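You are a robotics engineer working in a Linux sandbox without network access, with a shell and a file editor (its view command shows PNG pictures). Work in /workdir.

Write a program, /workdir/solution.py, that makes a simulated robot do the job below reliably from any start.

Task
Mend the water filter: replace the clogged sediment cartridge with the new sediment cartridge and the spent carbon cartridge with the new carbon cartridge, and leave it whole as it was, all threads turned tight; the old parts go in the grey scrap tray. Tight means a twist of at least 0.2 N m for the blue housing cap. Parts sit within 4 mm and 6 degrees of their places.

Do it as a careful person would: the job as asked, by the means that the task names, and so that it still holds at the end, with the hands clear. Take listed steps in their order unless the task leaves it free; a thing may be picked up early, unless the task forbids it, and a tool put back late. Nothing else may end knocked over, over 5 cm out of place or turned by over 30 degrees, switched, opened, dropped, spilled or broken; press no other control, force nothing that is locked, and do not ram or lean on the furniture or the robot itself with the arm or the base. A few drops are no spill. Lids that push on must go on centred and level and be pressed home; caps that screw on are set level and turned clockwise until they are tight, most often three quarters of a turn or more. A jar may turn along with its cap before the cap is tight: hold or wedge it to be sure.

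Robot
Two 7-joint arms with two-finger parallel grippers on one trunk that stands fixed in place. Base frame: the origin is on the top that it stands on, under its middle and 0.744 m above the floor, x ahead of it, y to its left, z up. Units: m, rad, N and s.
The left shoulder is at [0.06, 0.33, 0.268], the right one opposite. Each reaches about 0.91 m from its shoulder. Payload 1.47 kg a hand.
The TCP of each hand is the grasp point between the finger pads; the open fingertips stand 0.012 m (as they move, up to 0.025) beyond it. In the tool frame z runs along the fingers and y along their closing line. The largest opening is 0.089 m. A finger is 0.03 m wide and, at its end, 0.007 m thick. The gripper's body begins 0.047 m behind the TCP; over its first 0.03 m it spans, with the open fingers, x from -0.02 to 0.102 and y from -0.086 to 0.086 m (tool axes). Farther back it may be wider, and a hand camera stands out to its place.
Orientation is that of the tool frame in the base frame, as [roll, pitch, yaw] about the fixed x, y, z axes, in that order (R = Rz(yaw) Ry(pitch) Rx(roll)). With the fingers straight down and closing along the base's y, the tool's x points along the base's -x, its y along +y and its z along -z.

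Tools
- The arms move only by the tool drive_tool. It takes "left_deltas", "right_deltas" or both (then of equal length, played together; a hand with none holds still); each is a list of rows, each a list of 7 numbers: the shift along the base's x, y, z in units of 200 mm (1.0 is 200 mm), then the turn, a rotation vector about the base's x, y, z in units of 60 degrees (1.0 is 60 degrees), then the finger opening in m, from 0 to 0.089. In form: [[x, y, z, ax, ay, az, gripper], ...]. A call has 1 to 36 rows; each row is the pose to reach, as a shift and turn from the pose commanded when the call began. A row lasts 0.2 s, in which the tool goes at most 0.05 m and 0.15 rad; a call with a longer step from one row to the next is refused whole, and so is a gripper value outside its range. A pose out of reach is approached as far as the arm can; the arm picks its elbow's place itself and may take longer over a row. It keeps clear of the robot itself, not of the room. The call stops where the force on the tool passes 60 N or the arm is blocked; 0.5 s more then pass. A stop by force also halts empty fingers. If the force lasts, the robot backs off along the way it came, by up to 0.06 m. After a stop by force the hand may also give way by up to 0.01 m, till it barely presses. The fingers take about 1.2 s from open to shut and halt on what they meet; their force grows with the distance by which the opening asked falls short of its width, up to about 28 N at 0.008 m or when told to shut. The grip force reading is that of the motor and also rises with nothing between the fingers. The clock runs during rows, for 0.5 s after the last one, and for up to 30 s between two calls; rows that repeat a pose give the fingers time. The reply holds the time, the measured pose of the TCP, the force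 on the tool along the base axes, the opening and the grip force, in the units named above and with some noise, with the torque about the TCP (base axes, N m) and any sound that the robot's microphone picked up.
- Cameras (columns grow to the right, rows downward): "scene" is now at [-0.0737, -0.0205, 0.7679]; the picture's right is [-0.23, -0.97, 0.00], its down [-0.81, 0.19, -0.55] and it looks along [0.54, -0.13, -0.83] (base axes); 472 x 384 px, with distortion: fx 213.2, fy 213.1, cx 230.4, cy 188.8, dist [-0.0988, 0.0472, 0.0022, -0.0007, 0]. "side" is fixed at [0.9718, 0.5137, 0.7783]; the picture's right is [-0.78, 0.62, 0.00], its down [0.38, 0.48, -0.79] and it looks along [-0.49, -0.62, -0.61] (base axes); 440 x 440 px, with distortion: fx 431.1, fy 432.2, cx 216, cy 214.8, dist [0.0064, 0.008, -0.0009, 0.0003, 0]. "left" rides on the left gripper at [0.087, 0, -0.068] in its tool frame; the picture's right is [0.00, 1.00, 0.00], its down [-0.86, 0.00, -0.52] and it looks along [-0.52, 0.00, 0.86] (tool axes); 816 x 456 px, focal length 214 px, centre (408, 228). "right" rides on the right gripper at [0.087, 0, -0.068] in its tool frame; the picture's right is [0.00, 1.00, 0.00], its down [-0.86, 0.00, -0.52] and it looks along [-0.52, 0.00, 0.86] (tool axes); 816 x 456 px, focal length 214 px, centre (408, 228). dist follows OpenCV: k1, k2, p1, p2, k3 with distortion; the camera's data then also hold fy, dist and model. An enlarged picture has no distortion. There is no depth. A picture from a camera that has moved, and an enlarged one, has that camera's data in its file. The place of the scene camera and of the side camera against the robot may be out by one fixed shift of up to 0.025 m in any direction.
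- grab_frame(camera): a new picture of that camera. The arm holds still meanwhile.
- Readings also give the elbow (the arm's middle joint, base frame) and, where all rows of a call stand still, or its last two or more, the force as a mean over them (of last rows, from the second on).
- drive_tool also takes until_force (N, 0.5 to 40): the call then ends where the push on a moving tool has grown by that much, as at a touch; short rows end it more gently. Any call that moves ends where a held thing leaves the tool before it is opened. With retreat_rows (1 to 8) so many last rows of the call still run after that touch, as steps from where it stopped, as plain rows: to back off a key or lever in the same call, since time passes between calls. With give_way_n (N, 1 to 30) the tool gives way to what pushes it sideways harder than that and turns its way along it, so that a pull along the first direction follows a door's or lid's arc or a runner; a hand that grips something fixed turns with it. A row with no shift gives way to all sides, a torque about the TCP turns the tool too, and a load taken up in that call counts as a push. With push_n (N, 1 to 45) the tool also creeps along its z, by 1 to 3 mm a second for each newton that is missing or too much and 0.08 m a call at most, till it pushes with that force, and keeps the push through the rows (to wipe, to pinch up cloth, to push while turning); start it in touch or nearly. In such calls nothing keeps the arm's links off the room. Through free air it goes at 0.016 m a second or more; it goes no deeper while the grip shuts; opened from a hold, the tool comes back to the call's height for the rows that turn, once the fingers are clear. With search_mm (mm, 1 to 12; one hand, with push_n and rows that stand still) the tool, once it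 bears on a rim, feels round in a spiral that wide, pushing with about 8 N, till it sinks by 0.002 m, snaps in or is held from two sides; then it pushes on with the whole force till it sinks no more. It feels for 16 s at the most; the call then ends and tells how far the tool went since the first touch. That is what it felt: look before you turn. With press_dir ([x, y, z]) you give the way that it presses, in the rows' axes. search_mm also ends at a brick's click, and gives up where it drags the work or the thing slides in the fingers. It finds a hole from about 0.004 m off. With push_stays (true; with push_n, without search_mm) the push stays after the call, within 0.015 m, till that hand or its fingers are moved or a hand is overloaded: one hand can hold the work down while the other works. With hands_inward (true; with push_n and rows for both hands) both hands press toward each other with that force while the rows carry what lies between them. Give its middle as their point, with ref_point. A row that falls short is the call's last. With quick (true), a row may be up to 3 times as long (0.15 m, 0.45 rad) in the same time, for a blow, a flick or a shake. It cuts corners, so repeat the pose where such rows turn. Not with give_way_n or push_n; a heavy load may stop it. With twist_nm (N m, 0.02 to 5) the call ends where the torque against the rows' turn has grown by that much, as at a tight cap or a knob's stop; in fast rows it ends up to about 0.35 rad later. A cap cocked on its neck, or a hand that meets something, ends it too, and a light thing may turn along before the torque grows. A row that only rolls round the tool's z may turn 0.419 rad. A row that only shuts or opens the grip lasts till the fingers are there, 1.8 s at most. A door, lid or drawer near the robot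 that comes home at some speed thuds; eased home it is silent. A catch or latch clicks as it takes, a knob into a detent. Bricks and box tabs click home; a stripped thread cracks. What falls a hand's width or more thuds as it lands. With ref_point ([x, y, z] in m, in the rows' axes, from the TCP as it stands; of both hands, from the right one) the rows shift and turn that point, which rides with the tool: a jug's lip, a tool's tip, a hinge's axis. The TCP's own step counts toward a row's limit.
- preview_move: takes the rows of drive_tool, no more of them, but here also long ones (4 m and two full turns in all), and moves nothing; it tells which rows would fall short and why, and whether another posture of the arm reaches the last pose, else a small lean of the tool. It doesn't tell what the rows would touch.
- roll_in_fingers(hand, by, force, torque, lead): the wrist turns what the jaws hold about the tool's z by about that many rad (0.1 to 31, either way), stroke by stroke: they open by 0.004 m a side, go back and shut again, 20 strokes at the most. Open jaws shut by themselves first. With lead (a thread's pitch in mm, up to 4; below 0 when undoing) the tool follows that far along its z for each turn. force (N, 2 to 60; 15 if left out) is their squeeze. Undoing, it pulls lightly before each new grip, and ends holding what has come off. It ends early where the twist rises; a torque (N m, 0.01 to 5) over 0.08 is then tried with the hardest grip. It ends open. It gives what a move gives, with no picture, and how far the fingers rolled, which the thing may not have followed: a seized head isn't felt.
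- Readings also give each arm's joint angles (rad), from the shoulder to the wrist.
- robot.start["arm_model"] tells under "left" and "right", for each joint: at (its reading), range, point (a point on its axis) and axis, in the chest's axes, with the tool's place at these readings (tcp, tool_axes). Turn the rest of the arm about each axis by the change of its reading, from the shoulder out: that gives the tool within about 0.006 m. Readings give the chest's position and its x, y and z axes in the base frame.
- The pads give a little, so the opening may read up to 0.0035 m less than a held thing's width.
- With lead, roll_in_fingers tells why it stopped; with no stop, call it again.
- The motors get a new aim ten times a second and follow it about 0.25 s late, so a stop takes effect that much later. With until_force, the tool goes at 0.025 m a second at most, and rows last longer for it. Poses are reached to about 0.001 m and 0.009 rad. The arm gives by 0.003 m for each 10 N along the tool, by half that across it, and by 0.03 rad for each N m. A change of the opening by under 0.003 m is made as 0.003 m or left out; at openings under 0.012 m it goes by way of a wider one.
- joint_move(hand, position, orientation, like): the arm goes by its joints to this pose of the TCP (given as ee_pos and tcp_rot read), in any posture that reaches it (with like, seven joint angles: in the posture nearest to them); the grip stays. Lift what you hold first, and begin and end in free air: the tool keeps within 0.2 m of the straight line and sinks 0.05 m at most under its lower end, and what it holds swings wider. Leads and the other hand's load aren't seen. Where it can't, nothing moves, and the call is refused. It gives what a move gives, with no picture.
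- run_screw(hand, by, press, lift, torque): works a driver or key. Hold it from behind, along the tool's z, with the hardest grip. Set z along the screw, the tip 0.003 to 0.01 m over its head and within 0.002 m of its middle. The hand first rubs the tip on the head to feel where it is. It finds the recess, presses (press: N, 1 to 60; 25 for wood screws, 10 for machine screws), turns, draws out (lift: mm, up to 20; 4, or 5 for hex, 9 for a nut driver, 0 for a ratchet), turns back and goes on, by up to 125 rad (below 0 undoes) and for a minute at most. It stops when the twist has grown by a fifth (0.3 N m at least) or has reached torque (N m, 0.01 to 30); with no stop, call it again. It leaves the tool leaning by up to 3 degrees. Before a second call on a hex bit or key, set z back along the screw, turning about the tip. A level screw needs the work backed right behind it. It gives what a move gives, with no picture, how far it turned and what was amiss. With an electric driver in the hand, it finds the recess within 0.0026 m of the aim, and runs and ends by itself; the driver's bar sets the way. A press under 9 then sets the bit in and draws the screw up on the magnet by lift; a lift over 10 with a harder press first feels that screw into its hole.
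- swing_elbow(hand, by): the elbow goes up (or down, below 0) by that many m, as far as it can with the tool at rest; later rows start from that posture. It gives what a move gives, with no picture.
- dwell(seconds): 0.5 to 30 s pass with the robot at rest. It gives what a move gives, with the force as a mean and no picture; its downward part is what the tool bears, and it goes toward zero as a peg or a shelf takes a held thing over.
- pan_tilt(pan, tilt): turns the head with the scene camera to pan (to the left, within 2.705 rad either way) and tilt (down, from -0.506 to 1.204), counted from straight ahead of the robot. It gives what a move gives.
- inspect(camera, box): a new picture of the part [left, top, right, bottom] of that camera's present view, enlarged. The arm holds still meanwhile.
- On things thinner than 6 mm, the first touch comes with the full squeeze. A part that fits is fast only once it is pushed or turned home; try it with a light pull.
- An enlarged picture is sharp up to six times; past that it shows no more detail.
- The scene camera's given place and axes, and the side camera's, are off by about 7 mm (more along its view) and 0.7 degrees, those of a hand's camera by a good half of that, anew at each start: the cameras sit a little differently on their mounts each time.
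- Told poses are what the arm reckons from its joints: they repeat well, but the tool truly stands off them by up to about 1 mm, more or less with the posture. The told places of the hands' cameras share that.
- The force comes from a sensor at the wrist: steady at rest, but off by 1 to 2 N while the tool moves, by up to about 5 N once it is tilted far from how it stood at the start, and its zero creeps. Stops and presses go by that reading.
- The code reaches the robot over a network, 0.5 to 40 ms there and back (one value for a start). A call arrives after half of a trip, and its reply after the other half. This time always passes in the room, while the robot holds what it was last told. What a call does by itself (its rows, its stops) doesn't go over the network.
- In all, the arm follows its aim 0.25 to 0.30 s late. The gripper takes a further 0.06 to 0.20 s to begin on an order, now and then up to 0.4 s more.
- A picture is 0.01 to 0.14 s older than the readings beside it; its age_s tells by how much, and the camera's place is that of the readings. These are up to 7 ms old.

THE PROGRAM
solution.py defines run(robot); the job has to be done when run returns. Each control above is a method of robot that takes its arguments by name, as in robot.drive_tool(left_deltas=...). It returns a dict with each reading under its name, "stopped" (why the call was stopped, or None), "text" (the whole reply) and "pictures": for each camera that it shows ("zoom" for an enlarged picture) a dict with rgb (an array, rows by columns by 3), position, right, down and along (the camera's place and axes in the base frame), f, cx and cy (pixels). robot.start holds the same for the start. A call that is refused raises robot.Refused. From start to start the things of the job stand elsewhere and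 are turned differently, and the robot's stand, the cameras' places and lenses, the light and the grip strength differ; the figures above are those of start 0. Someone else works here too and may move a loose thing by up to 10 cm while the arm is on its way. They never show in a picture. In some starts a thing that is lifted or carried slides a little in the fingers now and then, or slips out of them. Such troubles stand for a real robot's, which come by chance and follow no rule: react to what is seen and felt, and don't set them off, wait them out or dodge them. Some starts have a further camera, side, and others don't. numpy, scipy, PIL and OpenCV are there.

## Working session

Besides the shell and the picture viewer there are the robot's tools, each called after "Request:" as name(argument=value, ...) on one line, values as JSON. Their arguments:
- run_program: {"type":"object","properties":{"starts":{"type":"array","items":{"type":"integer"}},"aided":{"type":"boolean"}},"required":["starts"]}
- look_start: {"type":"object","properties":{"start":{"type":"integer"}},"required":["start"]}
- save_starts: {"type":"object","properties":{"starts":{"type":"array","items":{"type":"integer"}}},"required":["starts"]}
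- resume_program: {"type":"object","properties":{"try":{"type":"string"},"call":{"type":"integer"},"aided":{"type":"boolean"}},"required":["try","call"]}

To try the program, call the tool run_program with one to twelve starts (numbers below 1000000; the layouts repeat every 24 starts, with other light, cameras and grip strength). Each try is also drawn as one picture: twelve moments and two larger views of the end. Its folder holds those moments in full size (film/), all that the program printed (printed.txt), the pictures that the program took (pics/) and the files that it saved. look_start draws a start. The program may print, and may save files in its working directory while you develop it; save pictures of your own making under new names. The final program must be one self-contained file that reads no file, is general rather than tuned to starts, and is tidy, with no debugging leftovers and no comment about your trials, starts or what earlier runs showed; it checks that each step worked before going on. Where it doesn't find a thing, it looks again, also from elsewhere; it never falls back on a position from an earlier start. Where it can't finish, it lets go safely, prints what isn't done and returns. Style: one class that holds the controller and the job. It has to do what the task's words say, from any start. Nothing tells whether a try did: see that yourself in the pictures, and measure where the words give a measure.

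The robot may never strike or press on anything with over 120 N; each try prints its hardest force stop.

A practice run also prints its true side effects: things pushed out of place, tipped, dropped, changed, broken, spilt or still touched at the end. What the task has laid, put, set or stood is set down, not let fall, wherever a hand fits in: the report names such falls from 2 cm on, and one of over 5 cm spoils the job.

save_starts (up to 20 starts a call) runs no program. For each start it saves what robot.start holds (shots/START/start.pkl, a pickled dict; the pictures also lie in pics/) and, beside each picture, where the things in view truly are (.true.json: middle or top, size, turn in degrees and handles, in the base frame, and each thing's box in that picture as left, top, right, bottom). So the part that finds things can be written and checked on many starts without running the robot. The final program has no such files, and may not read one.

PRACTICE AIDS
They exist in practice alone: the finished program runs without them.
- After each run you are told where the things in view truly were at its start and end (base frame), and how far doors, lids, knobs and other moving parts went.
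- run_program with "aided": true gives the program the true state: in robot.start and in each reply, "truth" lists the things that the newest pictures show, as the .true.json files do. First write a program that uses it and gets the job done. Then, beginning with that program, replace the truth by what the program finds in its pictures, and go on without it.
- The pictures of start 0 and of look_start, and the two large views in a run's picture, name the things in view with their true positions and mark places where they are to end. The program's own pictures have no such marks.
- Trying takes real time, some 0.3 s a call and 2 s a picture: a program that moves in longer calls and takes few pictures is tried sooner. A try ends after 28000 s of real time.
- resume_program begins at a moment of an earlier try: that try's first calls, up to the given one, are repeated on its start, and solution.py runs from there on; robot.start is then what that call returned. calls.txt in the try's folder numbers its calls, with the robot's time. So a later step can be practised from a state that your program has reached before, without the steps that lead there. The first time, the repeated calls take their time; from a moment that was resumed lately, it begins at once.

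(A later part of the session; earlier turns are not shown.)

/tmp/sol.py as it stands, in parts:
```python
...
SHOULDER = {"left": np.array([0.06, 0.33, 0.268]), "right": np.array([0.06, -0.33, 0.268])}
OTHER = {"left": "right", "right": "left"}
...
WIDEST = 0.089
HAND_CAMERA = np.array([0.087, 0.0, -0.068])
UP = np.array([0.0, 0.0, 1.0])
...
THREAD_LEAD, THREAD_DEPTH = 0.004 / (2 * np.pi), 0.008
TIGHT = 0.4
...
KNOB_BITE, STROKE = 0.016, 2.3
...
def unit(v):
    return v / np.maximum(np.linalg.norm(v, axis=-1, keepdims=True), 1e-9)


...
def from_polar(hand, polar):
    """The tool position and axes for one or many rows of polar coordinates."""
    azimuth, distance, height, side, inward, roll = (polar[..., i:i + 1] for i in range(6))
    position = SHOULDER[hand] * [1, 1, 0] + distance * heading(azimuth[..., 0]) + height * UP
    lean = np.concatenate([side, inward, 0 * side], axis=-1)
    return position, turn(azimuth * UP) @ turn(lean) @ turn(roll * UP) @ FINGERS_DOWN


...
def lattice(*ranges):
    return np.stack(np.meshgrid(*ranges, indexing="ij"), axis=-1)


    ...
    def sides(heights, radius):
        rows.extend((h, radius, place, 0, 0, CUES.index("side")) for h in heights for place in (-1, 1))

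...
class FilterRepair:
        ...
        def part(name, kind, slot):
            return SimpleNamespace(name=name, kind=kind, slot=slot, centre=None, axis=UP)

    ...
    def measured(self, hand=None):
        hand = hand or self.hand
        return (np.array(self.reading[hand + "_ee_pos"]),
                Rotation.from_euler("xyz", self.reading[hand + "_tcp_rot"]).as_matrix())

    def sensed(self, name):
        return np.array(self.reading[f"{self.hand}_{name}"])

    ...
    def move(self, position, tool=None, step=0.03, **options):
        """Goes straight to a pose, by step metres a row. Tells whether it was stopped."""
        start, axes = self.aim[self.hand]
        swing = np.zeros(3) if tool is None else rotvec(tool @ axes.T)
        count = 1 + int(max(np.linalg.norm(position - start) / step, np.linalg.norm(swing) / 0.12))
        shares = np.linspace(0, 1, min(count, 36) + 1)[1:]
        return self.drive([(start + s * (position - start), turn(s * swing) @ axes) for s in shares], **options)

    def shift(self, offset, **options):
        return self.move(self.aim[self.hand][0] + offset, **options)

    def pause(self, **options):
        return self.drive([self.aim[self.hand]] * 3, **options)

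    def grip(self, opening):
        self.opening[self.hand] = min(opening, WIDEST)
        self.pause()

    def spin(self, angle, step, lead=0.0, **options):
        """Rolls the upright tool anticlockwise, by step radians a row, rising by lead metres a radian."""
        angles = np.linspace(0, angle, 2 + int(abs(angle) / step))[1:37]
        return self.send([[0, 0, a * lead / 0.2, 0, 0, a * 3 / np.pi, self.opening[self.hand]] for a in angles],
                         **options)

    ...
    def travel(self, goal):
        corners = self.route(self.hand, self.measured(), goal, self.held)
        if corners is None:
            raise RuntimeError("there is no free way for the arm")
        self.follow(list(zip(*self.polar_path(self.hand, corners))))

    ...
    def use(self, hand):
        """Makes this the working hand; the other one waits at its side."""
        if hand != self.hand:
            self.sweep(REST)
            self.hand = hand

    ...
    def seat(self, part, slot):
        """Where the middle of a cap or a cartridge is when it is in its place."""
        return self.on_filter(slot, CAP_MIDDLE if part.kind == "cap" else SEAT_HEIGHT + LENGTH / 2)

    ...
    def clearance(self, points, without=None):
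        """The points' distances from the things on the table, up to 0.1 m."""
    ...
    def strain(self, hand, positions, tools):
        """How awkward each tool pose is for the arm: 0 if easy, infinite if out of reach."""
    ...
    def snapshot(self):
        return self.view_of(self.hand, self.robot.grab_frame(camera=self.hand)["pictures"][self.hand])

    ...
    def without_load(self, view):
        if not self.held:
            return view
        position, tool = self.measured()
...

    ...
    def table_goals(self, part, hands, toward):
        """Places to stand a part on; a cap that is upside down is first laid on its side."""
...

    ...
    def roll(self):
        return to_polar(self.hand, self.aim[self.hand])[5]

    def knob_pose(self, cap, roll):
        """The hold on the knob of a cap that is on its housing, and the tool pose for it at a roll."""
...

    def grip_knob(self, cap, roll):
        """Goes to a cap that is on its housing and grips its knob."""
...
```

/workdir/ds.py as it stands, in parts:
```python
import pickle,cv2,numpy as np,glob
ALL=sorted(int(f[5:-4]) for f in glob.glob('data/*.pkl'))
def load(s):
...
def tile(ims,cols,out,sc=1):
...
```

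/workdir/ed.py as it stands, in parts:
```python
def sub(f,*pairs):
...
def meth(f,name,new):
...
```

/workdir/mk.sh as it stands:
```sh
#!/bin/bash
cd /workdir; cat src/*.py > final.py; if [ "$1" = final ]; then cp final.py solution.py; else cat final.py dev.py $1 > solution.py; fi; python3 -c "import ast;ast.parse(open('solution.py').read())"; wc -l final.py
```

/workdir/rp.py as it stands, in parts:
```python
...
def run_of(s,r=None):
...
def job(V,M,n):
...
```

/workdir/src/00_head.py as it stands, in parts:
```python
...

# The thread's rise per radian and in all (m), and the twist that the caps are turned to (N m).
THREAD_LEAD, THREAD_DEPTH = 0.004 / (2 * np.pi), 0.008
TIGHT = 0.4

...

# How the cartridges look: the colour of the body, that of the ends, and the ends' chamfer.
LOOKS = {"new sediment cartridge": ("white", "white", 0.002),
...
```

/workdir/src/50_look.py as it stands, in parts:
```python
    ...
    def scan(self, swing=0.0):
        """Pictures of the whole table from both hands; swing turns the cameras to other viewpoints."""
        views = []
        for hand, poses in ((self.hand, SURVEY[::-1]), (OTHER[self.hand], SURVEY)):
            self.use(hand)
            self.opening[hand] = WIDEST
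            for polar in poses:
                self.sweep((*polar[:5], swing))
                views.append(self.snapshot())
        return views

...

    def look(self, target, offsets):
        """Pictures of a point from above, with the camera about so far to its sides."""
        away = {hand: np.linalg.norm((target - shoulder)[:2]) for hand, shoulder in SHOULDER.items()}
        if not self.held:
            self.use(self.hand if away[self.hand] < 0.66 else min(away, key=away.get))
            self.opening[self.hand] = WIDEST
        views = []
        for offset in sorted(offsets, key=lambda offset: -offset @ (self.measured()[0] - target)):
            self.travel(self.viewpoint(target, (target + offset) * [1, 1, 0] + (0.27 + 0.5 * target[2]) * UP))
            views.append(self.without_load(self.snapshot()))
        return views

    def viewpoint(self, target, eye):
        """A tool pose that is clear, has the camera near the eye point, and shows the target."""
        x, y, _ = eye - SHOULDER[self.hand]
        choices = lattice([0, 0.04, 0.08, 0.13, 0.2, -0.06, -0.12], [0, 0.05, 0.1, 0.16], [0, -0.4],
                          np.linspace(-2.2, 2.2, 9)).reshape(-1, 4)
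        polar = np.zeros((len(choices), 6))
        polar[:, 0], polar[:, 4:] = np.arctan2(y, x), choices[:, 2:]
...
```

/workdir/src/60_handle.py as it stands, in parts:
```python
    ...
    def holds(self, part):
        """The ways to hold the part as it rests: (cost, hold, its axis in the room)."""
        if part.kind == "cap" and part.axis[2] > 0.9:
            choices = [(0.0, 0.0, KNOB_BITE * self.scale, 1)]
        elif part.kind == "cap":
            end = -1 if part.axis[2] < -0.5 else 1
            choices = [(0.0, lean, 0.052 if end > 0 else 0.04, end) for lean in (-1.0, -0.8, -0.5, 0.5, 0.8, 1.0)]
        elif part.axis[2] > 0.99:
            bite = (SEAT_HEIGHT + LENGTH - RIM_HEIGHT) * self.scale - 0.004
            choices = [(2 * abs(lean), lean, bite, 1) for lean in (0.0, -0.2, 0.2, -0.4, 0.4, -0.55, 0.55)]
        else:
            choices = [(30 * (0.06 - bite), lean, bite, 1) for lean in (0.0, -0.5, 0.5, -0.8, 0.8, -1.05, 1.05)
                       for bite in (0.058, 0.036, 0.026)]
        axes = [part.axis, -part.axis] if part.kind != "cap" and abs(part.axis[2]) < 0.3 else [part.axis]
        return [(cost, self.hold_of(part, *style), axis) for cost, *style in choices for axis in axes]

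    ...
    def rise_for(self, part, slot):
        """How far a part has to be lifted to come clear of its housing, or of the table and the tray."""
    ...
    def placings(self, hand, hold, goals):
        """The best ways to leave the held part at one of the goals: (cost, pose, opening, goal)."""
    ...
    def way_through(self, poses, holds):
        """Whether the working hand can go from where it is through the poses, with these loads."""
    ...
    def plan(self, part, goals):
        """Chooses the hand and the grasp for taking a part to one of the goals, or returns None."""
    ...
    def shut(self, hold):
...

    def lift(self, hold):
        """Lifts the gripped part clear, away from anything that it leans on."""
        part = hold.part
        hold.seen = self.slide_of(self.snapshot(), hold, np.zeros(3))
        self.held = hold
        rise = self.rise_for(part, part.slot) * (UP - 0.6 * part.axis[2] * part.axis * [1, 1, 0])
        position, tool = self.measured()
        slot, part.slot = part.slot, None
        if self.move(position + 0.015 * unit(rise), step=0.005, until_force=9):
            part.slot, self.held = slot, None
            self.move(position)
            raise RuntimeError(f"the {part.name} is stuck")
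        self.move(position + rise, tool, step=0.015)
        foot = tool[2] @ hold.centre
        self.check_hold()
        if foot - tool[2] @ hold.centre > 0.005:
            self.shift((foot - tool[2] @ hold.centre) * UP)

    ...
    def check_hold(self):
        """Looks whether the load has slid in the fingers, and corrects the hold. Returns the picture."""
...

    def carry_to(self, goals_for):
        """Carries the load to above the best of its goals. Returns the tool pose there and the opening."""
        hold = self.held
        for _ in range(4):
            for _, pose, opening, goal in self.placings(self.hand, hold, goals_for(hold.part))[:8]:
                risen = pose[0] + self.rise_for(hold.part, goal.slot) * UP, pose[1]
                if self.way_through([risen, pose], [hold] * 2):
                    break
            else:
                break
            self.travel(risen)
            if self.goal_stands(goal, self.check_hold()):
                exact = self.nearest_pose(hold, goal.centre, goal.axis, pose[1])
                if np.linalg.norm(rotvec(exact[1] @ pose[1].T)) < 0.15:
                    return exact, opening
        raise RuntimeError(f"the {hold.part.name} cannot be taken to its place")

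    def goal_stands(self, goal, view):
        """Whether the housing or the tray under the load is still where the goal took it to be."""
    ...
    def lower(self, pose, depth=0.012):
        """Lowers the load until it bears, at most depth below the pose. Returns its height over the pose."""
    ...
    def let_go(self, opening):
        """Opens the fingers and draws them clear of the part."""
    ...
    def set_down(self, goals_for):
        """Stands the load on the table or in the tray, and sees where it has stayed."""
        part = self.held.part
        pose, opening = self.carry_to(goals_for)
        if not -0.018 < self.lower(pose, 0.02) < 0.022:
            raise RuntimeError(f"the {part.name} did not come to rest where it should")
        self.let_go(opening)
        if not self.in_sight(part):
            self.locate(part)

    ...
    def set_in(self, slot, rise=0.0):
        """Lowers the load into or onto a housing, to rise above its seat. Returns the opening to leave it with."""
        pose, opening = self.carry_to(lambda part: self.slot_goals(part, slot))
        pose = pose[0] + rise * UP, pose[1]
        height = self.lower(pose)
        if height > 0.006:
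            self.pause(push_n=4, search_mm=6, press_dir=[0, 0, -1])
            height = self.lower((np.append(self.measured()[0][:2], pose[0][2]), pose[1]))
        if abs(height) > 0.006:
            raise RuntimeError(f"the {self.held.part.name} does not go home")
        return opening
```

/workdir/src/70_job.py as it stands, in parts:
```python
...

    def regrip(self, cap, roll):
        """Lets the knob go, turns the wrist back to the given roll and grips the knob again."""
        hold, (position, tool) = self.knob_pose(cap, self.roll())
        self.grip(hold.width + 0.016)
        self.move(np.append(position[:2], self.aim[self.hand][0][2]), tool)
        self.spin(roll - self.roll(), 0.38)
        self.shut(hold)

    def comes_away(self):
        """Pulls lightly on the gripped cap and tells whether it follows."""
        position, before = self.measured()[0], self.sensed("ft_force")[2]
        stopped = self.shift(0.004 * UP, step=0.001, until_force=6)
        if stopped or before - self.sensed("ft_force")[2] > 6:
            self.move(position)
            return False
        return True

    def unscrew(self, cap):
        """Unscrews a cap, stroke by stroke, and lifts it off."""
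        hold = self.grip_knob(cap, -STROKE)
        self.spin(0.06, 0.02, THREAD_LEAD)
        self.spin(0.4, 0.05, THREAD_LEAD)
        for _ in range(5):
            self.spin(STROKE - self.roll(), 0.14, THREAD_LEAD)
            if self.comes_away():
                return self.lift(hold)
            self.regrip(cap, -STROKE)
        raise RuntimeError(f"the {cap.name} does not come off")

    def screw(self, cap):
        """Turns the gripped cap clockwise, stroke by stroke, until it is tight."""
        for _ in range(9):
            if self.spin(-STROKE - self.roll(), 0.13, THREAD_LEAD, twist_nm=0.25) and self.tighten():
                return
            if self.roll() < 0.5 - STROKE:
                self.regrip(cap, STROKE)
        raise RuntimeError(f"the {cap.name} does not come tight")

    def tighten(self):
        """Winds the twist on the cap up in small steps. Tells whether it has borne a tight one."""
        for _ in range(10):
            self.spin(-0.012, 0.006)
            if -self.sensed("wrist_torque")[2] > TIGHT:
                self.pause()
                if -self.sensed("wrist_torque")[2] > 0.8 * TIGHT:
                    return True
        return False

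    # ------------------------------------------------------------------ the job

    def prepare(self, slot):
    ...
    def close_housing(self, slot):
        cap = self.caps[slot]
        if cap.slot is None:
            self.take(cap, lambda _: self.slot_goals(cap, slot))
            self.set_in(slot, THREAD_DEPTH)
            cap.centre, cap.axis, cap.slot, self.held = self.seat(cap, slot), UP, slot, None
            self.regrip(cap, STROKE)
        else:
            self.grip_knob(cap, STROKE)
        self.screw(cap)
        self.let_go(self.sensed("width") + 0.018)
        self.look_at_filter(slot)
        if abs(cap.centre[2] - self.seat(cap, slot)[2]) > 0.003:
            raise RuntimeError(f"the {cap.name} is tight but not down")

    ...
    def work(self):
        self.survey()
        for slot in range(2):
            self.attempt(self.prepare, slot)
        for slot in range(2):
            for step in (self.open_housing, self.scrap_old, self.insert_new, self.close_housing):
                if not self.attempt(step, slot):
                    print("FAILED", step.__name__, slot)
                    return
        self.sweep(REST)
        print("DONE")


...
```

```bash
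cd /workdir && cp -r src src_b1 && python3 - <<'E'
from ed import *
meth('60','sag_of','')
meth('60','check_hold','')
meth('60','lift','''
    def lift(self, hold):
        """Lifts the gripped part clear, away from anything that it leans on."""
        part, self.held = hold.part, hold
        rise = self.rise_for(part, part.slot) * (UP - 0.6 * part.axis[2] * part.axis * [1, 1, 0])
        position, tool = self.measured()
        slot, part.slot = part.slot, None
        if self.move(position + 0.015 * unit(rise), step=0.005, until_force=7):
            part.slot, self.held = slot, None
            self.move(position)
            raise RuntimeError(f"the {part.name} is stuck")
        self.move(position + rise, tool, step=0.015)
''')
meth('60','carry_to','''
    def carry_to(self, goals_for):
        """Carries the load to above the best of its goals. Returns the tool pose there and the opening."""
        hold = self.held
        for _ in range(4):
            for _, pose, opening, goal in self.placings(self.hand, hold, goals_for(hold.part))[:8]:
                risen = pose[0] + self.rise_for(hold.part, goal.slot) * UP, pose[1]
                if self.way_through([risen, pose], [hold] * 2):
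                    break
            else:
                break
            self.travel(risen)
            if self.goal_stands(goal, self.without_load(self.snapshot())):
                return pose, opening
        raise RuntimeError(f"the {hold.part.name} cannot be taken to its place")
''')
sub('60','''        if not -0.018 < self.lower(pose, 0.02) < 0.022:''','''        if not -0.018 < self.lower(pose, 0.02) < 0.026:''',
'''        if height > 0.006:
            self.pause(''','''        if height > SAG:
            self.pause(''','''        if abs(height) > 0.006:''','''        if not -0.007 < height < SAG:''')
sub('00','''# How the cartridges look''','''# How far a part may have slid down in the fingers and still be held (m).
SAG = 0.016

# How the cartridges look''')
meth('70','regrip','''
    def regrip(self, cap, roll):
        """Lets the knob go, turns the wrist back to the given roll and grips the knob again."""
        hold, (position, tool) = self.knob_pose(cap, self.roll())
        self.grip(hold.width + 0.016)
        if self.move(position, tool, step=0.003, until_force=4):
            self.shift(0.004 * UP)
        self.spin(roll - self.roll(), 0.38)
        self.shut(hold)
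''')
meth('70','comes_away','''
    def comes_away(self):
        """Pulls lightly on the gripped cap and tells whether it follows."""
        position = self.measured()[0]
        if self.shift(0.004 * UP, step=0.001, until_force=4) or self.measured()[0][2] < position[2] + 0.0025:
            self.move(position)
            return False
        return True

    def turn_cap(self, cap, angle, step, **options):
        """Turns the gripped cap anticlockwise along its thread. Tells whether it was stopped."""
        start = self.roll()
        stopped = self.spin(angle, step, THREAD_LEAD, **options)
        rise = cap.centre[2] + (self.roll() - start) * THREAD_LEAD - self.seat(cap, cap.slot)[2]
        cap.centre = self.seat(cap, cap.slot) + np.clip(rise, 0, THREAD_DEPTH) * UP
        return stopped
''')
meth('70','unscrew','''
    def unscrew(self, cap):
        """Unscrews a cap, stroke by stroke, and lifts it off."""
        hold = self.grip_knob(cap, -STROKE)
        self.turn_cap(cap, 0.3, 0.04)
        for _ in range(5):
            self.turn_cap(cap, STROKE - self.roll(), 0.14)
            if self.comes_away():
                return self.lift(hold)
            self.regrip(cap, -STROKE)
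        raise RuntimeError(f"the {cap.name} does not come off")
''')
meth('70','screw','''
    def screw(self, cap):
        """Turns the gripped cap clockwise, stroke by stroke, until it is tight."""
        for _ in range(6):
            if self.turn_cap(cap, -STROKE - self.roll(), 0.13, twist_nm=0.25) and self.tighten():
                return
            if self.roll() < 0.5 - STROKE:
                self.regrip(cap, STROKE)
        raise RuntimeError(f"the {cap.name} does not come tight")
''')
meth('70','tighten','''
    def tighten(self):
        """Winds the twist up in small steps, until it is firm or the whole filter turns along with it.

        Tells whether the cap then bears a tight twist.
        """
        for _ in range(20):
            self.spin(-0.01, 0.005)
            if self.sensed("wrist_torque")[2] > FIRM:
                break
        return self.sensed("wrist_torque")[2] > TIGHT
''')
sub('00','''# The thread's rise per radian and in all (m), and the twist that the caps are turned to (N m).''','''# The thread's rise per radian and in all (m); the twist that counts as tight, and that aimed at (N m).''','TIGHT = 0.4','TIGHT, FIRM = 0.25, 0.45')
sub('70','''            cap.centre, cap.axis, cap.slot, self.held = self.seat(cap, slot), UP, slot, None''','''            cap.centre, cap.axis, cap.slot, self.held = self.seat(cap, slot) + THREAD_DEPTH * UP, UP, slot, None''',
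'''            self.check_hold()
''','')
meth('50','look','''
    def look(self, target, offsets):
        """Pictures of a point from above, with the camera about so far to its sides."""
        away = {hand: np.linalg.norm((target - shoulder)[:2]) for hand, shoulder in SHOULDER.items()}
        if not self.held:
            self.use(self.hand if away[self.hand] < max(0.66, min(away.values()) + 0.06) else OTHER[self.hand])
            self.opening[self.hand] = WIDEST
        views = []
        for offset in sorted(offsets, key=lambda offset: -offset @ (self.measured()[0] - target)):
            for pose in self.viewpoints(target, (target + offset) * [1, 1, 0] + (0.27 + 0.5 * target[2]) * UP):
                if self.way_through([pose], [self.held]):
                    self.travel(pose)
                    views.append(self.without_load(self.snapshot()))
                    break
        if len(views) < 2:
            raise RuntimeError("the hand's camera cannot get a view")
        return views
''')
meth('50','viewpoint','''
    def viewpoints(self, target, eye):
        """Tool poses that are clear, have the camera near the eye point and show the target, best first."""
        x, y, _ = eye - SHOULDER[self.hand]
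        choices = lattice([0, -0.4, 0.4], [0, 0.04, 0.08, 0.13, 0.2, -0.06, -0.12], [0, 0.05, 0.12], [0, -0.4],
                          np.linspace(-2.2, 2.2, 9)).reshape(-1, 5)
        polar = np.zeros((len(choices), 6))
        polar[:, 0], polar[:, 4:] = np.arctan2(y, x) + choices[:, 0], choices[:, 3:]
        polar[:, 1], polar[:, 2] = np.hypot(x, y) - choices[:, 1], eye[2] + choices[:, 2]
        eyes, tools = from_polar(self.hand, polar)
        positions = eyes - tools @ HAND_CAMERA
        sight = np.einsum("ni,nij->nj", unit(target - eyes), tools)
        cost = (np.linalg.norm(eyes - eye, axis=1) / 0.06 + sight[:, 1] ** 2 + 30 * np.maximum(0.1 - positions[:, 0], 0)
                + 20 * np.maximum(np.abs(sight[:, 0] + (0.1 if self.held else 0.3)) - 0.2, 0)
                + 50 * np.maximum(0.2 - np.linalg.norm((positions - SHOULDER[self.hand])[:, :2], axis=1), 0))
        positions, tools, eyes, cost = (a[np.argsort(cost)[:300]] for a in (positions, tools, eyes, cost))
        ray = target + np.linspace(0.25, 0.9, 8)[:, None, None] * (eyes - target)
        gaps = np.min(self.gaps(self.hand, positions, tools, WIDEST, self.held), axis=0)
        cost += (self.strain(self.hand, positions, tools) + 2 * (self.clearance(ray).min(axis=0) < 0.005)
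                 + (np.maximum(0.045 - gaps, 0) / 0.01) ** 2)
        return [(positions[i], tools[i]) for i in np.argsort(cost)[[0, 1, 3, 6, 10, 16, 24, 36, 50]]]
''')
meth('70','attempt','''
    def attempt(self, step, slot, tries=6):
        """Does a step, recovering and trying again where it goes wrong. Tells whether it worked."""
        for _ in range(tries):
            if self.succeeds(step, slot):
                return True
            if not any(self.succeeds(remedy) for remedy in (self.recover, self.recover, self.abandon)):
                break
        return False

    def succeeds(self, action, *arguments):
        try:
            action(*arguments)
        except (RuntimeError, self.robot.Refused) as trouble:
            print(f"Trouble: {trouble}.")
            return False
        return True

    def abandon(self):
        """The last resort: lowers a load where it is until it bears, and lets it go."""
        if self.held:
            self.shift(-0.3 * UP, step=0.01, until_force=4)
        self.let_go(self.sensed("width") + 0.016)
''')
sub('70','self.attempt(self.prepare, slot)','self.attempt(self.prepare, slot, 2)')
sub('60','''        axes = [part.axis, -part.axis] if part.kind != "cap" and abs(part.axis[2]) < 0.3 else [part.axis]''','''        axes = [part.axis, -part.axis] if part.kind != "cap" and abs(part.axis[2]) < 0.6 else [part.axis]''',
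'''for lean in (0.0, -0.5, 0.5, -0.8, 0.8, -1.05, 1.05)
                       for bite in (0.058, 0.036, 0.026)]''','''for bite in (0.058, 0.036, 0.026)
                       for lean in (0.0, -0.5, 0.5, -0.8, 0.8, -1.05, 1.05, -1.25, 1.25)]''')
E
grep -n "def lift" -B3 -A3 src/60_handle.py | head -20; cat > t8.py <<'E'
from rp import *
V,M=run_of(2,'013')
m=job(V,M,list(V)[54]); part=m.new[1]; print(part.centre,part.axis,m.held)
m.use=lambda h: setattr(m,'hand',h); m.in_reach=lambda *a: True
t=time.time(); p=m.plan(part,m.table_goals(part,['right'],part.centre)); print(p,time.time()-t)
t=time.time(); m.viewpoints(part.centre,part.centre+[0,0.1,0.27]); print(time.time()-t)
E
python3 t8.py
```

```text
136-        self.close_on(hold, self.nearest_pose(hold, part.centre, part.axis, plan.grasp[1]))
137-        self.lift(hold)
138-
139:    def lift(self, hold):
140-        """Lifts the gripped part clear, away from anything that it leans on."""
141-        part, self.held = hold.part, hold
142-        rise = self.rise_for(part, part.slot) * (UP - 0.6 * part.axis[2] * part.axis * [1, 1, 0])
[ 0.59320999 -0.15635241  0.03506444] [-0.08461891  0.94696483  0.30999556] None
namespace(hold=namespace(part=namespace(name='new carbon cartridge', kind='new carbon cartridge', slot=None, centre=array([ 0.59320999, -0.15635241,  0.03506444]), axis=array([-0.08461891,  0.94696483,  0.30999556])), width=np.float64(0.04524600951755999), centre=array([0.01467038, 0.        , 0.02853424]), axis=array([-0.71735609, -0.        , -0.69670671])), grasp=(array([ 0.59606549, -0.18830812,  0.03538278]), array([[-0.04147931,  0.99603133, -0.07874687],
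       [ 0.46419215,  0.0890033 ,  0.88125141],
       [ 0.88476275, -0.        , -0.46604172]])), opening=np.float64(0.06924600951755999)) 4.348098516464233
0.031806230545043945
```

```bash
cd /workdir && cat > t11.py <<'E'
from h import *
ims=[]
for s in ALL:
    V,T=load(s); TT={}
    for v in V:
        for t in v.get('truth') or []: TT[t['name']]=t
    if isinstance(T,dict): TT.update({k:x for k,x in T.items()})
    else: TT.update({t['name']:t for t in T})
    print(s,[(k[:7],t['centre'][:2],t['yaw'],t['tilt']) for k,t in TT.items() if isinstance(t,dict) and ('new' in str(k) or 'board' in str(k))])
    if s in (19,2):
        ims+=[v['pic']['rgb'] for v in V if v['tag'] in('sed_zoom','car_zoom')]
print(len(ims),[i.shape for i in ims][:3])
tile(ims[:12],4,'v/a.png',0.6)
E
python3 t11.py
```

```text
0 [('new sed', [0.141, -0.199], 45.0, 0), ('new car', [0.182, -0.122], 56.0, 0), ('cartrid', [0.204, -0.217], 1.0, 0)]
1 [('new sed', [0.454, -0.44], -7.0, 90), ('new car', [0.564, -0.341], 157.0, 0), ('cartrid', [0.506, -0.286], 83.0, 0)]
2 [('new sed', [0.591, -0.412], 1.0, 90), ('new car', [0.592, -0.155], 173.0, 72), ('cartrid', [0.581, -0.278], 93.0, 0)]
3 [('new sed', [0.575, -0.228], 85.0, 21), ('new car', [0.645, -0.399], 145.0, 0), ('cartrid', [0.564, -0.328], 89.0, 0)]
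7 [('new sed', [0.397, -0.463], 176.0, 90), ('new car', [0.51, -0.494], 175.0, 90), ('cartrid', [0.479, -0.32], 85.0, 0)]
10 [('new sed', [0.433, -0.393], -124.0, 0), ('new car', [0.653, -0.23], -143.0, 61), ('cartrid', [0.571, -0.357], 94.0, 0)]
11 [('new sed', [0.552, -0.219], 22.0, 0), ('new car', [0.501, -0.093], -90.0, 0), ('cartrid', [0.568, -0.275], 100.0, 0)]
12 [('new sed', [0.427, 0.055], 99.0, 0), ('new car', [0.478, -0.451], -5.0, 90), ('cartrid', [0.502, -0.288], 86.0, 0)]
14 [('new sed', [0.437, -0.388], 139.0, 0), ('new car', [0.679, -0.237], -75.0, 90), ('cartrid', [0.519, -0.34], 104.0, 0)]
19 [('new sed', [0.598, -0.368], 178.0, 90), ('new car', [0.348, -0.249], -89.0, 90), ('cartrid', [0.551, -0.208], 90.0, 0)]
23 [('new sed', [0.073, -0.222], 87.0, 90), ('new car', [0.218, -0.291], -19.0, 0), ('cartrid', [0.236, -0.208], -4.0, 0)]
63 [('new sed', [0.045, -0.231], 91.0, 90), ('new car', [0.257, -0.269], -41.0, 0), ('cartrid', [0.201, -0.215], 0.0, 0)]
8 [(456, 816, 3), (456, 816, 3), (456, 816, 3)]
```

View /workdir/v/a.png

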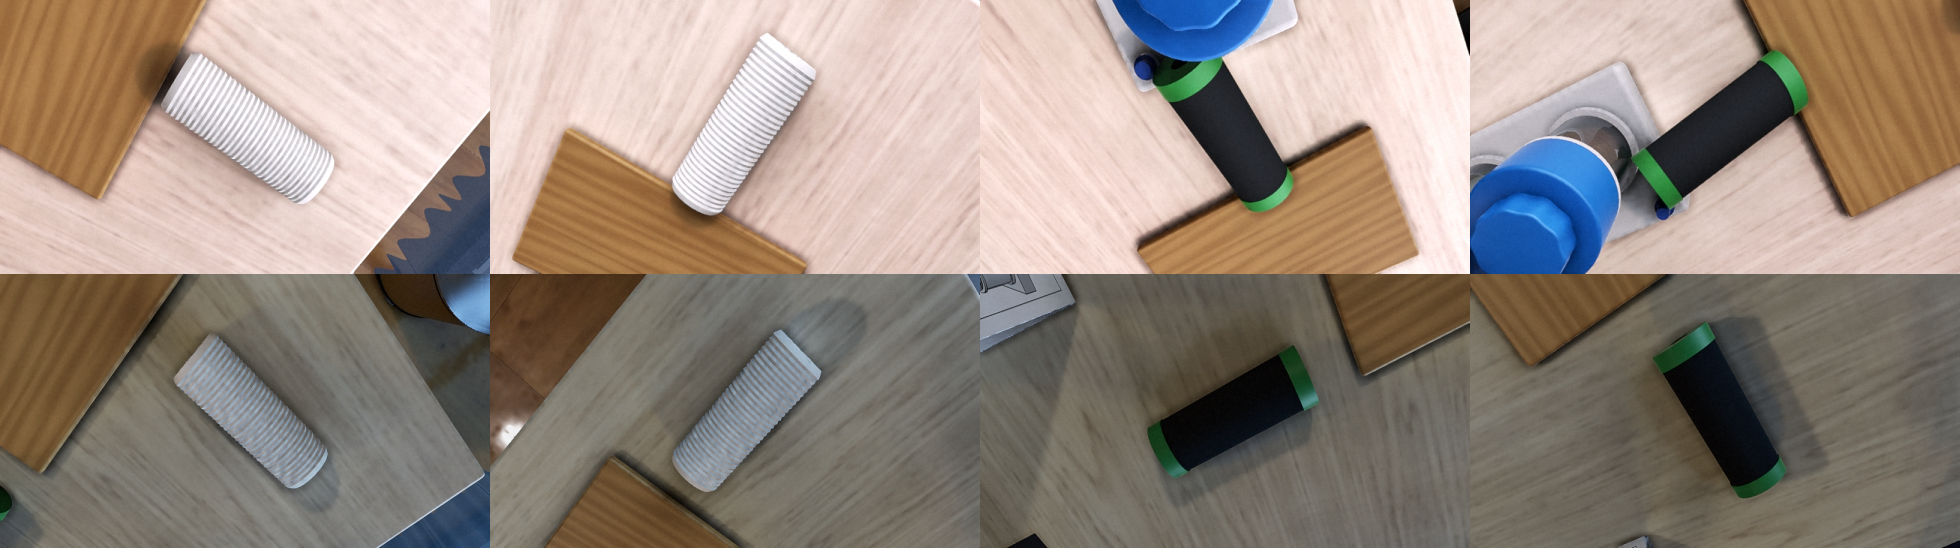

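```bash
cd /workdir
./mk.sh
```

```text
1486 final.py
```

Request:
run_program(starts=[1,2,4,8,9,19], aided=true)

```text
start 1: the program ran to its end; ended at 517 s after 327 calls; force stops 0; side effects: none; picture: runs/014_start1/film.png
truly, at the start (base frame, m): three stage water filter middle [0.557, 0.001, 0.057], turned 104.0 degrees; new sediment cartridge middle [0.454, -0.44, 0.014], turned -7.0 degrees; new carbon cartridge middle [0.564, -0.341, 0.067], turned 157.0 degrees; resin cartridge middle [0.548, 0.088, 0.09], turned 104.0 degrees; blue housing cap middle [0.593, -0.092, 0.151], turned -123.0 degrees; blue housing cap middle [0.57, -0.002, 0.152], turned -19.0 degrees; blue housing cap middle [0.548, 0.088, 0.149], turned 104.0 degrees; clogged sediment cartridge middle [0.593, -0.092, 0.09], turned 104.0 degrees; spent carbon cartridge middle [0.57, -0.002, 0.09], turned 104.0 degrees; filter scrap top [0.535, 0.349, -0.006], turned 67.0 degrees; water filter leaflet middle [0.182, 0.001, 0.123], turned 90.0 degrees
truly, at the end (base frame, m): three stage water filter middle [0.556, 0.001, 0.057], turned 104.0 degrees; new sediment cartridge middle [0.593, -0.092, 0.09], turned -13.0 degrees; new carbon cartridge middle [0.564, -0.341, 0.067], turned 157.0 degrees; resin cartridge middle [0.548, 0.088, 0.09], turned 104.0 degrees; blue housing cap middle [0.42, -0.145, 0.028], turned 135.0 degrees; blue housing cap middle [0.57, -0.002, 0.152], turned -19.0 degrees; blue housing cap middle [0.548, 0.088, 0.149], turned 104.0 degrees; clogged sediment cartridge middle [0.574, 0.327, 0.06], turned 168.0 degrees; spent carbon cartridge middle [0.57, -0.002, 0.09], turned 104.0 degrees; filter scrap top [0.535, 0.349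, -0.006], turned 67.0 degrees; water filter leaflet middle [0.182, 0.001, 0.123], turned 90.0 degrees; cartridge board middle [0.506, -0.286, -0.004], turned 83.0 degrees
Trouble: no hand can grip the sediment housing's cap where it is. | Trouble: no hand can grip the sediment housing's cap where it is. | Trouble: no hand can grip the sediment housing's cap where it is. | Trouble: no hand can grip the sediment housing's cap where it is. | Trouble: no hand can grip the sediment housing's cap where it is. | Trouble: no hand can grip the sediment housing's cap where it is. | FAILED close_housing 0 |  sim 517.3 wall 639

start 2: the program ran to its end; ended at 174 s after 157 calls; force stops 0; side effects: none; picture: runs/014_start2/film.png
truly, at the start (base frame, m): three stage water filter middle [0.616, 0.029, 0.057], turned 85.0 degrees; new sediment cartridge middle [0.591, -0.412, 0.017], turned 1.0 degrees; new carbon cartridge middle [0.592, -0.155, 0.034], turned 173.0 degrees; resin cartridge middle [0.634, 0.108, 0.088], turned 85.0 degrees; blue housing cap middle [0.62, -0.065, 0.143], turned 85.0 degrees; blue housing cap middle [0.627, 0.022, 0.144], turned 166.0 degrees; blue housing cap middle [0.634, 0.108, 0.143], turned 85.0 degrees; clogged sediment cartridge middle [0.62, -0.065, 0.088], turned 85.0 degrees; spent carbon cartridge middle [0.627, 0.022, 0.088], turned 85.0 degrees; filter scrap top [0.545, 0.332, -0.001], turned 104.0 degrees; cartridge board middle [0.581, -0.278, 0.0], turned 93.0 degrees; water filter leaflet middle [0.181, 0.042, 0.128], turned 87.0 degrees
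truly, at the end (base frame, m): three stage water filter middle [0.616, 0.029, 0.057], turned 85.0 degrees; new sediment cartridge middle [0.526, -0.295, 0.067], turned 124.0 degrees; new carbon cartridge middle [0.441, -0.128, 0.056], turned 155.0 degrees; resin cartridge middle [0.634, 0.108, 0.088], turned 85.0 degrees; blue housing cap middle [0.62, -0.065, 0.143], turned 85.0 degrees; blue housing cap middle [0.627, 0.022, 0.144], turned 166.0 degrees; blue housing cap middle [0.634, 0.108, 0.143], turned 85.0 degrees; clogged sediment cartridge middle [0.62, -0.065, 0.088], turned 85.0 degrees; spent carbon cartridge middle [0.627, 0.022, 0.088], turned 85.0 degrees; filter scrap top [0.545, 0.332, -0.001], turned 104.0 degrees; cartridge board middle [0.581, -0.278, 0.0], turned 93.0 degrees; water filter leaflet middle [0.181, 0.042, 0.128], turned 87.0 degrees
Trouble: the arm fell short of its aim. | Trouble: the hand's camera cannot get a view. | Trouble: the hand's camera cannot get a view. | Trouble: the hand's camera cannot get a view. | Trouble: the hand's camera cannot get a view. | Trouble: the hand's camera cannot get a view. | FAILED open_housing 0 |  sim 173.6 wall 218

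start 4: the program ran to its end; ended at 533 s after 300 calls; force stops 0; side effects: none; picture: runs/014_start4/film.png
truly, at the start (base frame, m): three stage water filter middle [0.612, -0.023, 0.064], turned 86.0 degrees; new sediment cartridge middle [0.599, -0.385, 0.072], turned 118.0 degrees; new carbon cartridge middle [0.683, -0.351, 0.072], turned 171.0 degrees; resin cartridge middle [0.631, 0.062, 0.096], turned 86.0 degrees; blue housing cap middle [0.617, -0.122, 0.157], turned -118.0 degrees; blue housing cap middle [0.624, -0.03, 0.157], turned -113.0 degrees; blue housing cap middle [0.631, 0.062, 0.155], turned 86.0 degrees; clogged sediment cartridge middle [0.617, -0.122, 0.096], turned 86.0 degrees; spent carbon cartridge middle [0.624, -0.03, 0.096], turned 86.0 degrees; filter scrap top [0.527, 0.278, 0.001], turned 113.0 degrees; water filter leaflet middle [0.196, -0.08, 0.13], turned 95.0 degrees; grey scrap tray middle [0.527, 0.278, 0.016], turned 113.0 degrees
truly, at the end (base frame, m): three stage water filter middle [0.612, -0.023, 0.064], turned 86.0 degrees; new sediment cartridge middle [0.618, -0.124, 0.096], turned 60.0 degrees; new carbon cartridge middle [0.624, -0.03, 0.096], turned -117.0 degrees; resin cartridge middle [0.631, 0.062, 0.096], turned 86.0 degrees; blue housing cap middle [0.617, -0.123, 0.155], turned 29.0 degrees; blue housing cap middle [0.624, -0.03, 0.155], turned 42.0 degrees; blue housing cap middle [0.631, 0.062, 0.155], turned 86.0 degrees; clogged sediment cartridge middle [0.486, 0.254, 0.067], turned 116.0 degrees; spent carbon cartridge middle [0.566, 0.294, 0.067], turned 163.0 degrees; filter scrap top [0.527, 0.278, 0.001], turned 113.0 degrees
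DONE |  sim 533.4 wall 627

start 8: the program ran to its end; ended at 562 s after 323 calls; force stops 0; side effects: none; picture: runs/014_start8/film.png
truly, at the start (base frame, m): three stage water filter middle [0.538, -0.072, 0.058], turned 100.0 degrees; new sediment cartridge middle [0.452, -0.386, 0.067], turned -49.0 degrees; new carbon cartridge middle [0.571, -0.394, 0.067], turned -15.0 degrees; resin cartridge middle [0.536, 0.008, 0.088], turned 100.0 degrees; blue housing cap middle [0.566, -0.159, 0.144], turned -140.0 degrees; blue housing cap middle [0.551, -0.076, 0.144], turned -130.0 degrees; blue housing cap middle [0.536, 0.008, 0.142], turned 100.0 degrees; clogged sediment cartridge middle [0.566, -0.159, 0.088], turned 100.0 degrees; spent carbon cartridge middle [0.551, -0.076, 0.088], turned 100.0 degrees; filter scrap top [0.508, 0.22, 0.001], turned 77.0 degrees; cartridge board middle [0.512, -0.336, 0.002], turned 93.0 degrees; water filter leaflet middle [0.16, 0.009, 0.129], turned 83.0 degrees; grey scrap tray middle [0.508, 0.22, 0.014], turned 77.0 degrees
truly, at the end (base frame, m): three stage water filter middle [0.538, -0.072, 0.058], turned 100.0 degrees; new sediment cartridge middle [0.567, -0.159, 0.088], turned -94.0 degrees; new carbon cartridge middle [0.551, -0.075, 0.088], turned 89.0 degrees; resin cartridge middle [0.536, 0.008, 0.088], turned 100.0 degrees; blue housing cap middle [0.566, -0.159, 0.142], turned -1.0 degrees; blue housing cap middle [0.551, -0.076, 0.142], turned 16.0 degrees; blue housing cap middle [0.536, 0.008, 0.142], turned 100.0 degrees; clogged sediment cartridge middle [0.465, 0.231, 0.061], turned 115.0 degrees; spent carbon cartridge middle [0.54, 0.169, 0.061], turned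 160.0 degrees; filter scrap top [0.508, 0.22, 0.001], turned 77.0 degrees
DONE |  sim 562.2 wall 679

start 9: the program ran to its end; ended at 719 s after 392 calls; force stops 0; side effects: none; picture: runs/014_start9/film.png
truly, at the start (base frame, m): three stage water filter middle [0.606, 0.032, 0.052], turned 52.0 degrees; new sediment cartridge middle [0.586, -0.282, 0.06], turned 53.0 degrees; new carbon cartridge middle [0.495, -0.323, 0.051], turned 1.0 degrees; resin cartridge middle [0.663, 0.086, 0.081], turned 52.0 degrees; blue housing cap middle [0.56, -0.046, 0.135], turned 52.0 degrees; blue housing cap middle [0.612, 0.02, 0.135], turned 110.0 degrees; blue housing cap middle [0.663, 0.086, 0.135], turned 52.0 degrees; clogged sediment cartridge middle [0.56, -0.046, 0.081], turned 52.0 degrees; spent carbon cartridge middle [0.612, 0.02, 0.081], turned 52.0 degrees; filter scrap top [0.576, 0.342, -0.005], turned 90.0 degrees; water filter leaflet middle [0.226, 0.092, 0.124], turned 83.0 degrees; cartridge board middle [0.511, -0.233, -0.004], turned 74.0 degrees
truly, at the end (base frame, m): three stage water filter middle [0.606, 0.032, 0.052], turned 52.0 degrees; new sediment cartridge middle [0.561, -0.044, 0.081], turned -37.0 degrees; new carbon cartridge middle [0.495, -0.323, 0.051], turned 1.0 degrees; resin cartridge middle [0.664, 0.086, 0.081], turned 52.0 degrees; blue housing cap middle [0.56, -0.046, 0.135], turned -94.0 degrees; blue housing cap middle [0.487, 0.122, 0.025], turned -38.0 degrees; blue housing cap middle [0.664, 0.086, 0.135], turned 52.0 degrees; clogged sediment cartridge middle [0.624, 0.301, 0.055], turned 157.0 degrees; spent carbon cartridge middle [0.624, 0.384, 0.055], turned 7.0 degrees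; filter scrap top [0.576, 0.342, -0.005], turned 90.0 degrees; cartridge board middle [0.511, -0.233, -0.004], turned 74.0 degrees
Trouble: the fingers missed the sediment housing's cap. | Trouble: the spent carbon cartridge is not in the tray. | Trouble: no hand can grip the spent carbon cartridge where it is. | Trouble: no hand can grip the spent carbon cartridge where it is. | Trouble: no hand can grip the spent carbon cartridge where it is. | Trouble: no hand can grip the spent carbon cartridge where it is. | Trouble: no hand can grip the spent carbon cartridge where it is. | FAILED scrap_old 1 |  sim 718.6 wall 823

start 19: the program ran to its end; ended at 765 s after 447 calls; force stops 0; side effects: none; picture: runs/014_start19/film.png
truly, at the start (base frame, m): three stage water filter middle [0.631, 0.064, 0.06], turned 98.0 degrees; new sediment cartridge middle [0.598, -0.368, 0.021], turned 178.0 degrees; new carbon cartridge middle [0.348, -0.249, 0.021], turned -89.0 degrees; resin cartridge middle [0.632, 0.142, 0.089], turned 98.0 degrees; blue housing cap middle [0.655, -0.023, 0.143], turned 141.0 degrees; blue housing cap middle [0.643, 0.06, 0.143], turned -150.0 degrees; blue housing cap middle [0.632, 0.142, 0.142], turned 98.0 degrees; clogged sediment cartridge middle [0.655, -0.023, 0.089], turned 98.0 degrees; spent carbon cartridge middle [0.643, 0.06, 0.089], turned 98.0 degrees; filter scrap top [0.559, 0.359, 0.004], turned 81.0 degrees; grey scrap tray middle [0.559, 0.359, 0.018], turned 81.0 degrees; water filter leaflet middle [0.21, 0.083, 0.132], turned 85.0 degrees; cartridge board middle [0.551, -0.208, 0.005], turned 90.0 degrees
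truly, at the end (base frame, m): three stage water filter middle [0.631, 0.064, 0.06], turned 98.0 degrees; new sediment cartridge middle [0.655, -0.023, 0.089], turned 41.0 degrees; new carbon cartridge middle [0.441, -0.068, 0.059], turned -71.0 degrees; resin cartridge middle [0.632, 0.142, 0.089], turned 98.0 degrees; blue housing cap middle [0.655, -0.023, 0.142], turned 81.0 degrees; blue housing cap middle [0.474, 0.064, 0.033], turned 114.0 degrees; blue housing cap middle [0.632, 0.142, 0.142], turned 98.0 degrees; clogged sediment cartridge middle [0.6, 0.345, 0.063], turned 158.0 degrees; spent carbon cartridge middle [0.52, 0.369, 0.063], turned 172.0 degrees; filter scrap top [0.559, 0.359, 0.004], turned 81.0 degrees; cartridge board middle [0.551, -0.208, 0.005], turned 90.0 degrees; water filter leaflet middle [0.21, 0.083, 0.132], turned 85.0 degrees
Trouble: the spent carbon cartridge is not in the tray. | Trouble: no hand can grip the spent carbon cartridge where it is. | Trouble: no hand can grip the spent carbon cartridge where it is. | Trouble: no hand can grip the spent carbon cartridge where it is. | Trouble: no hand can grip the spent carbon cartridge where it is. | Trouble: no hand can grip the spent carbon cartridge where it is. | FAILED scrap_old 1 |  sim 764.5 wall 859
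```

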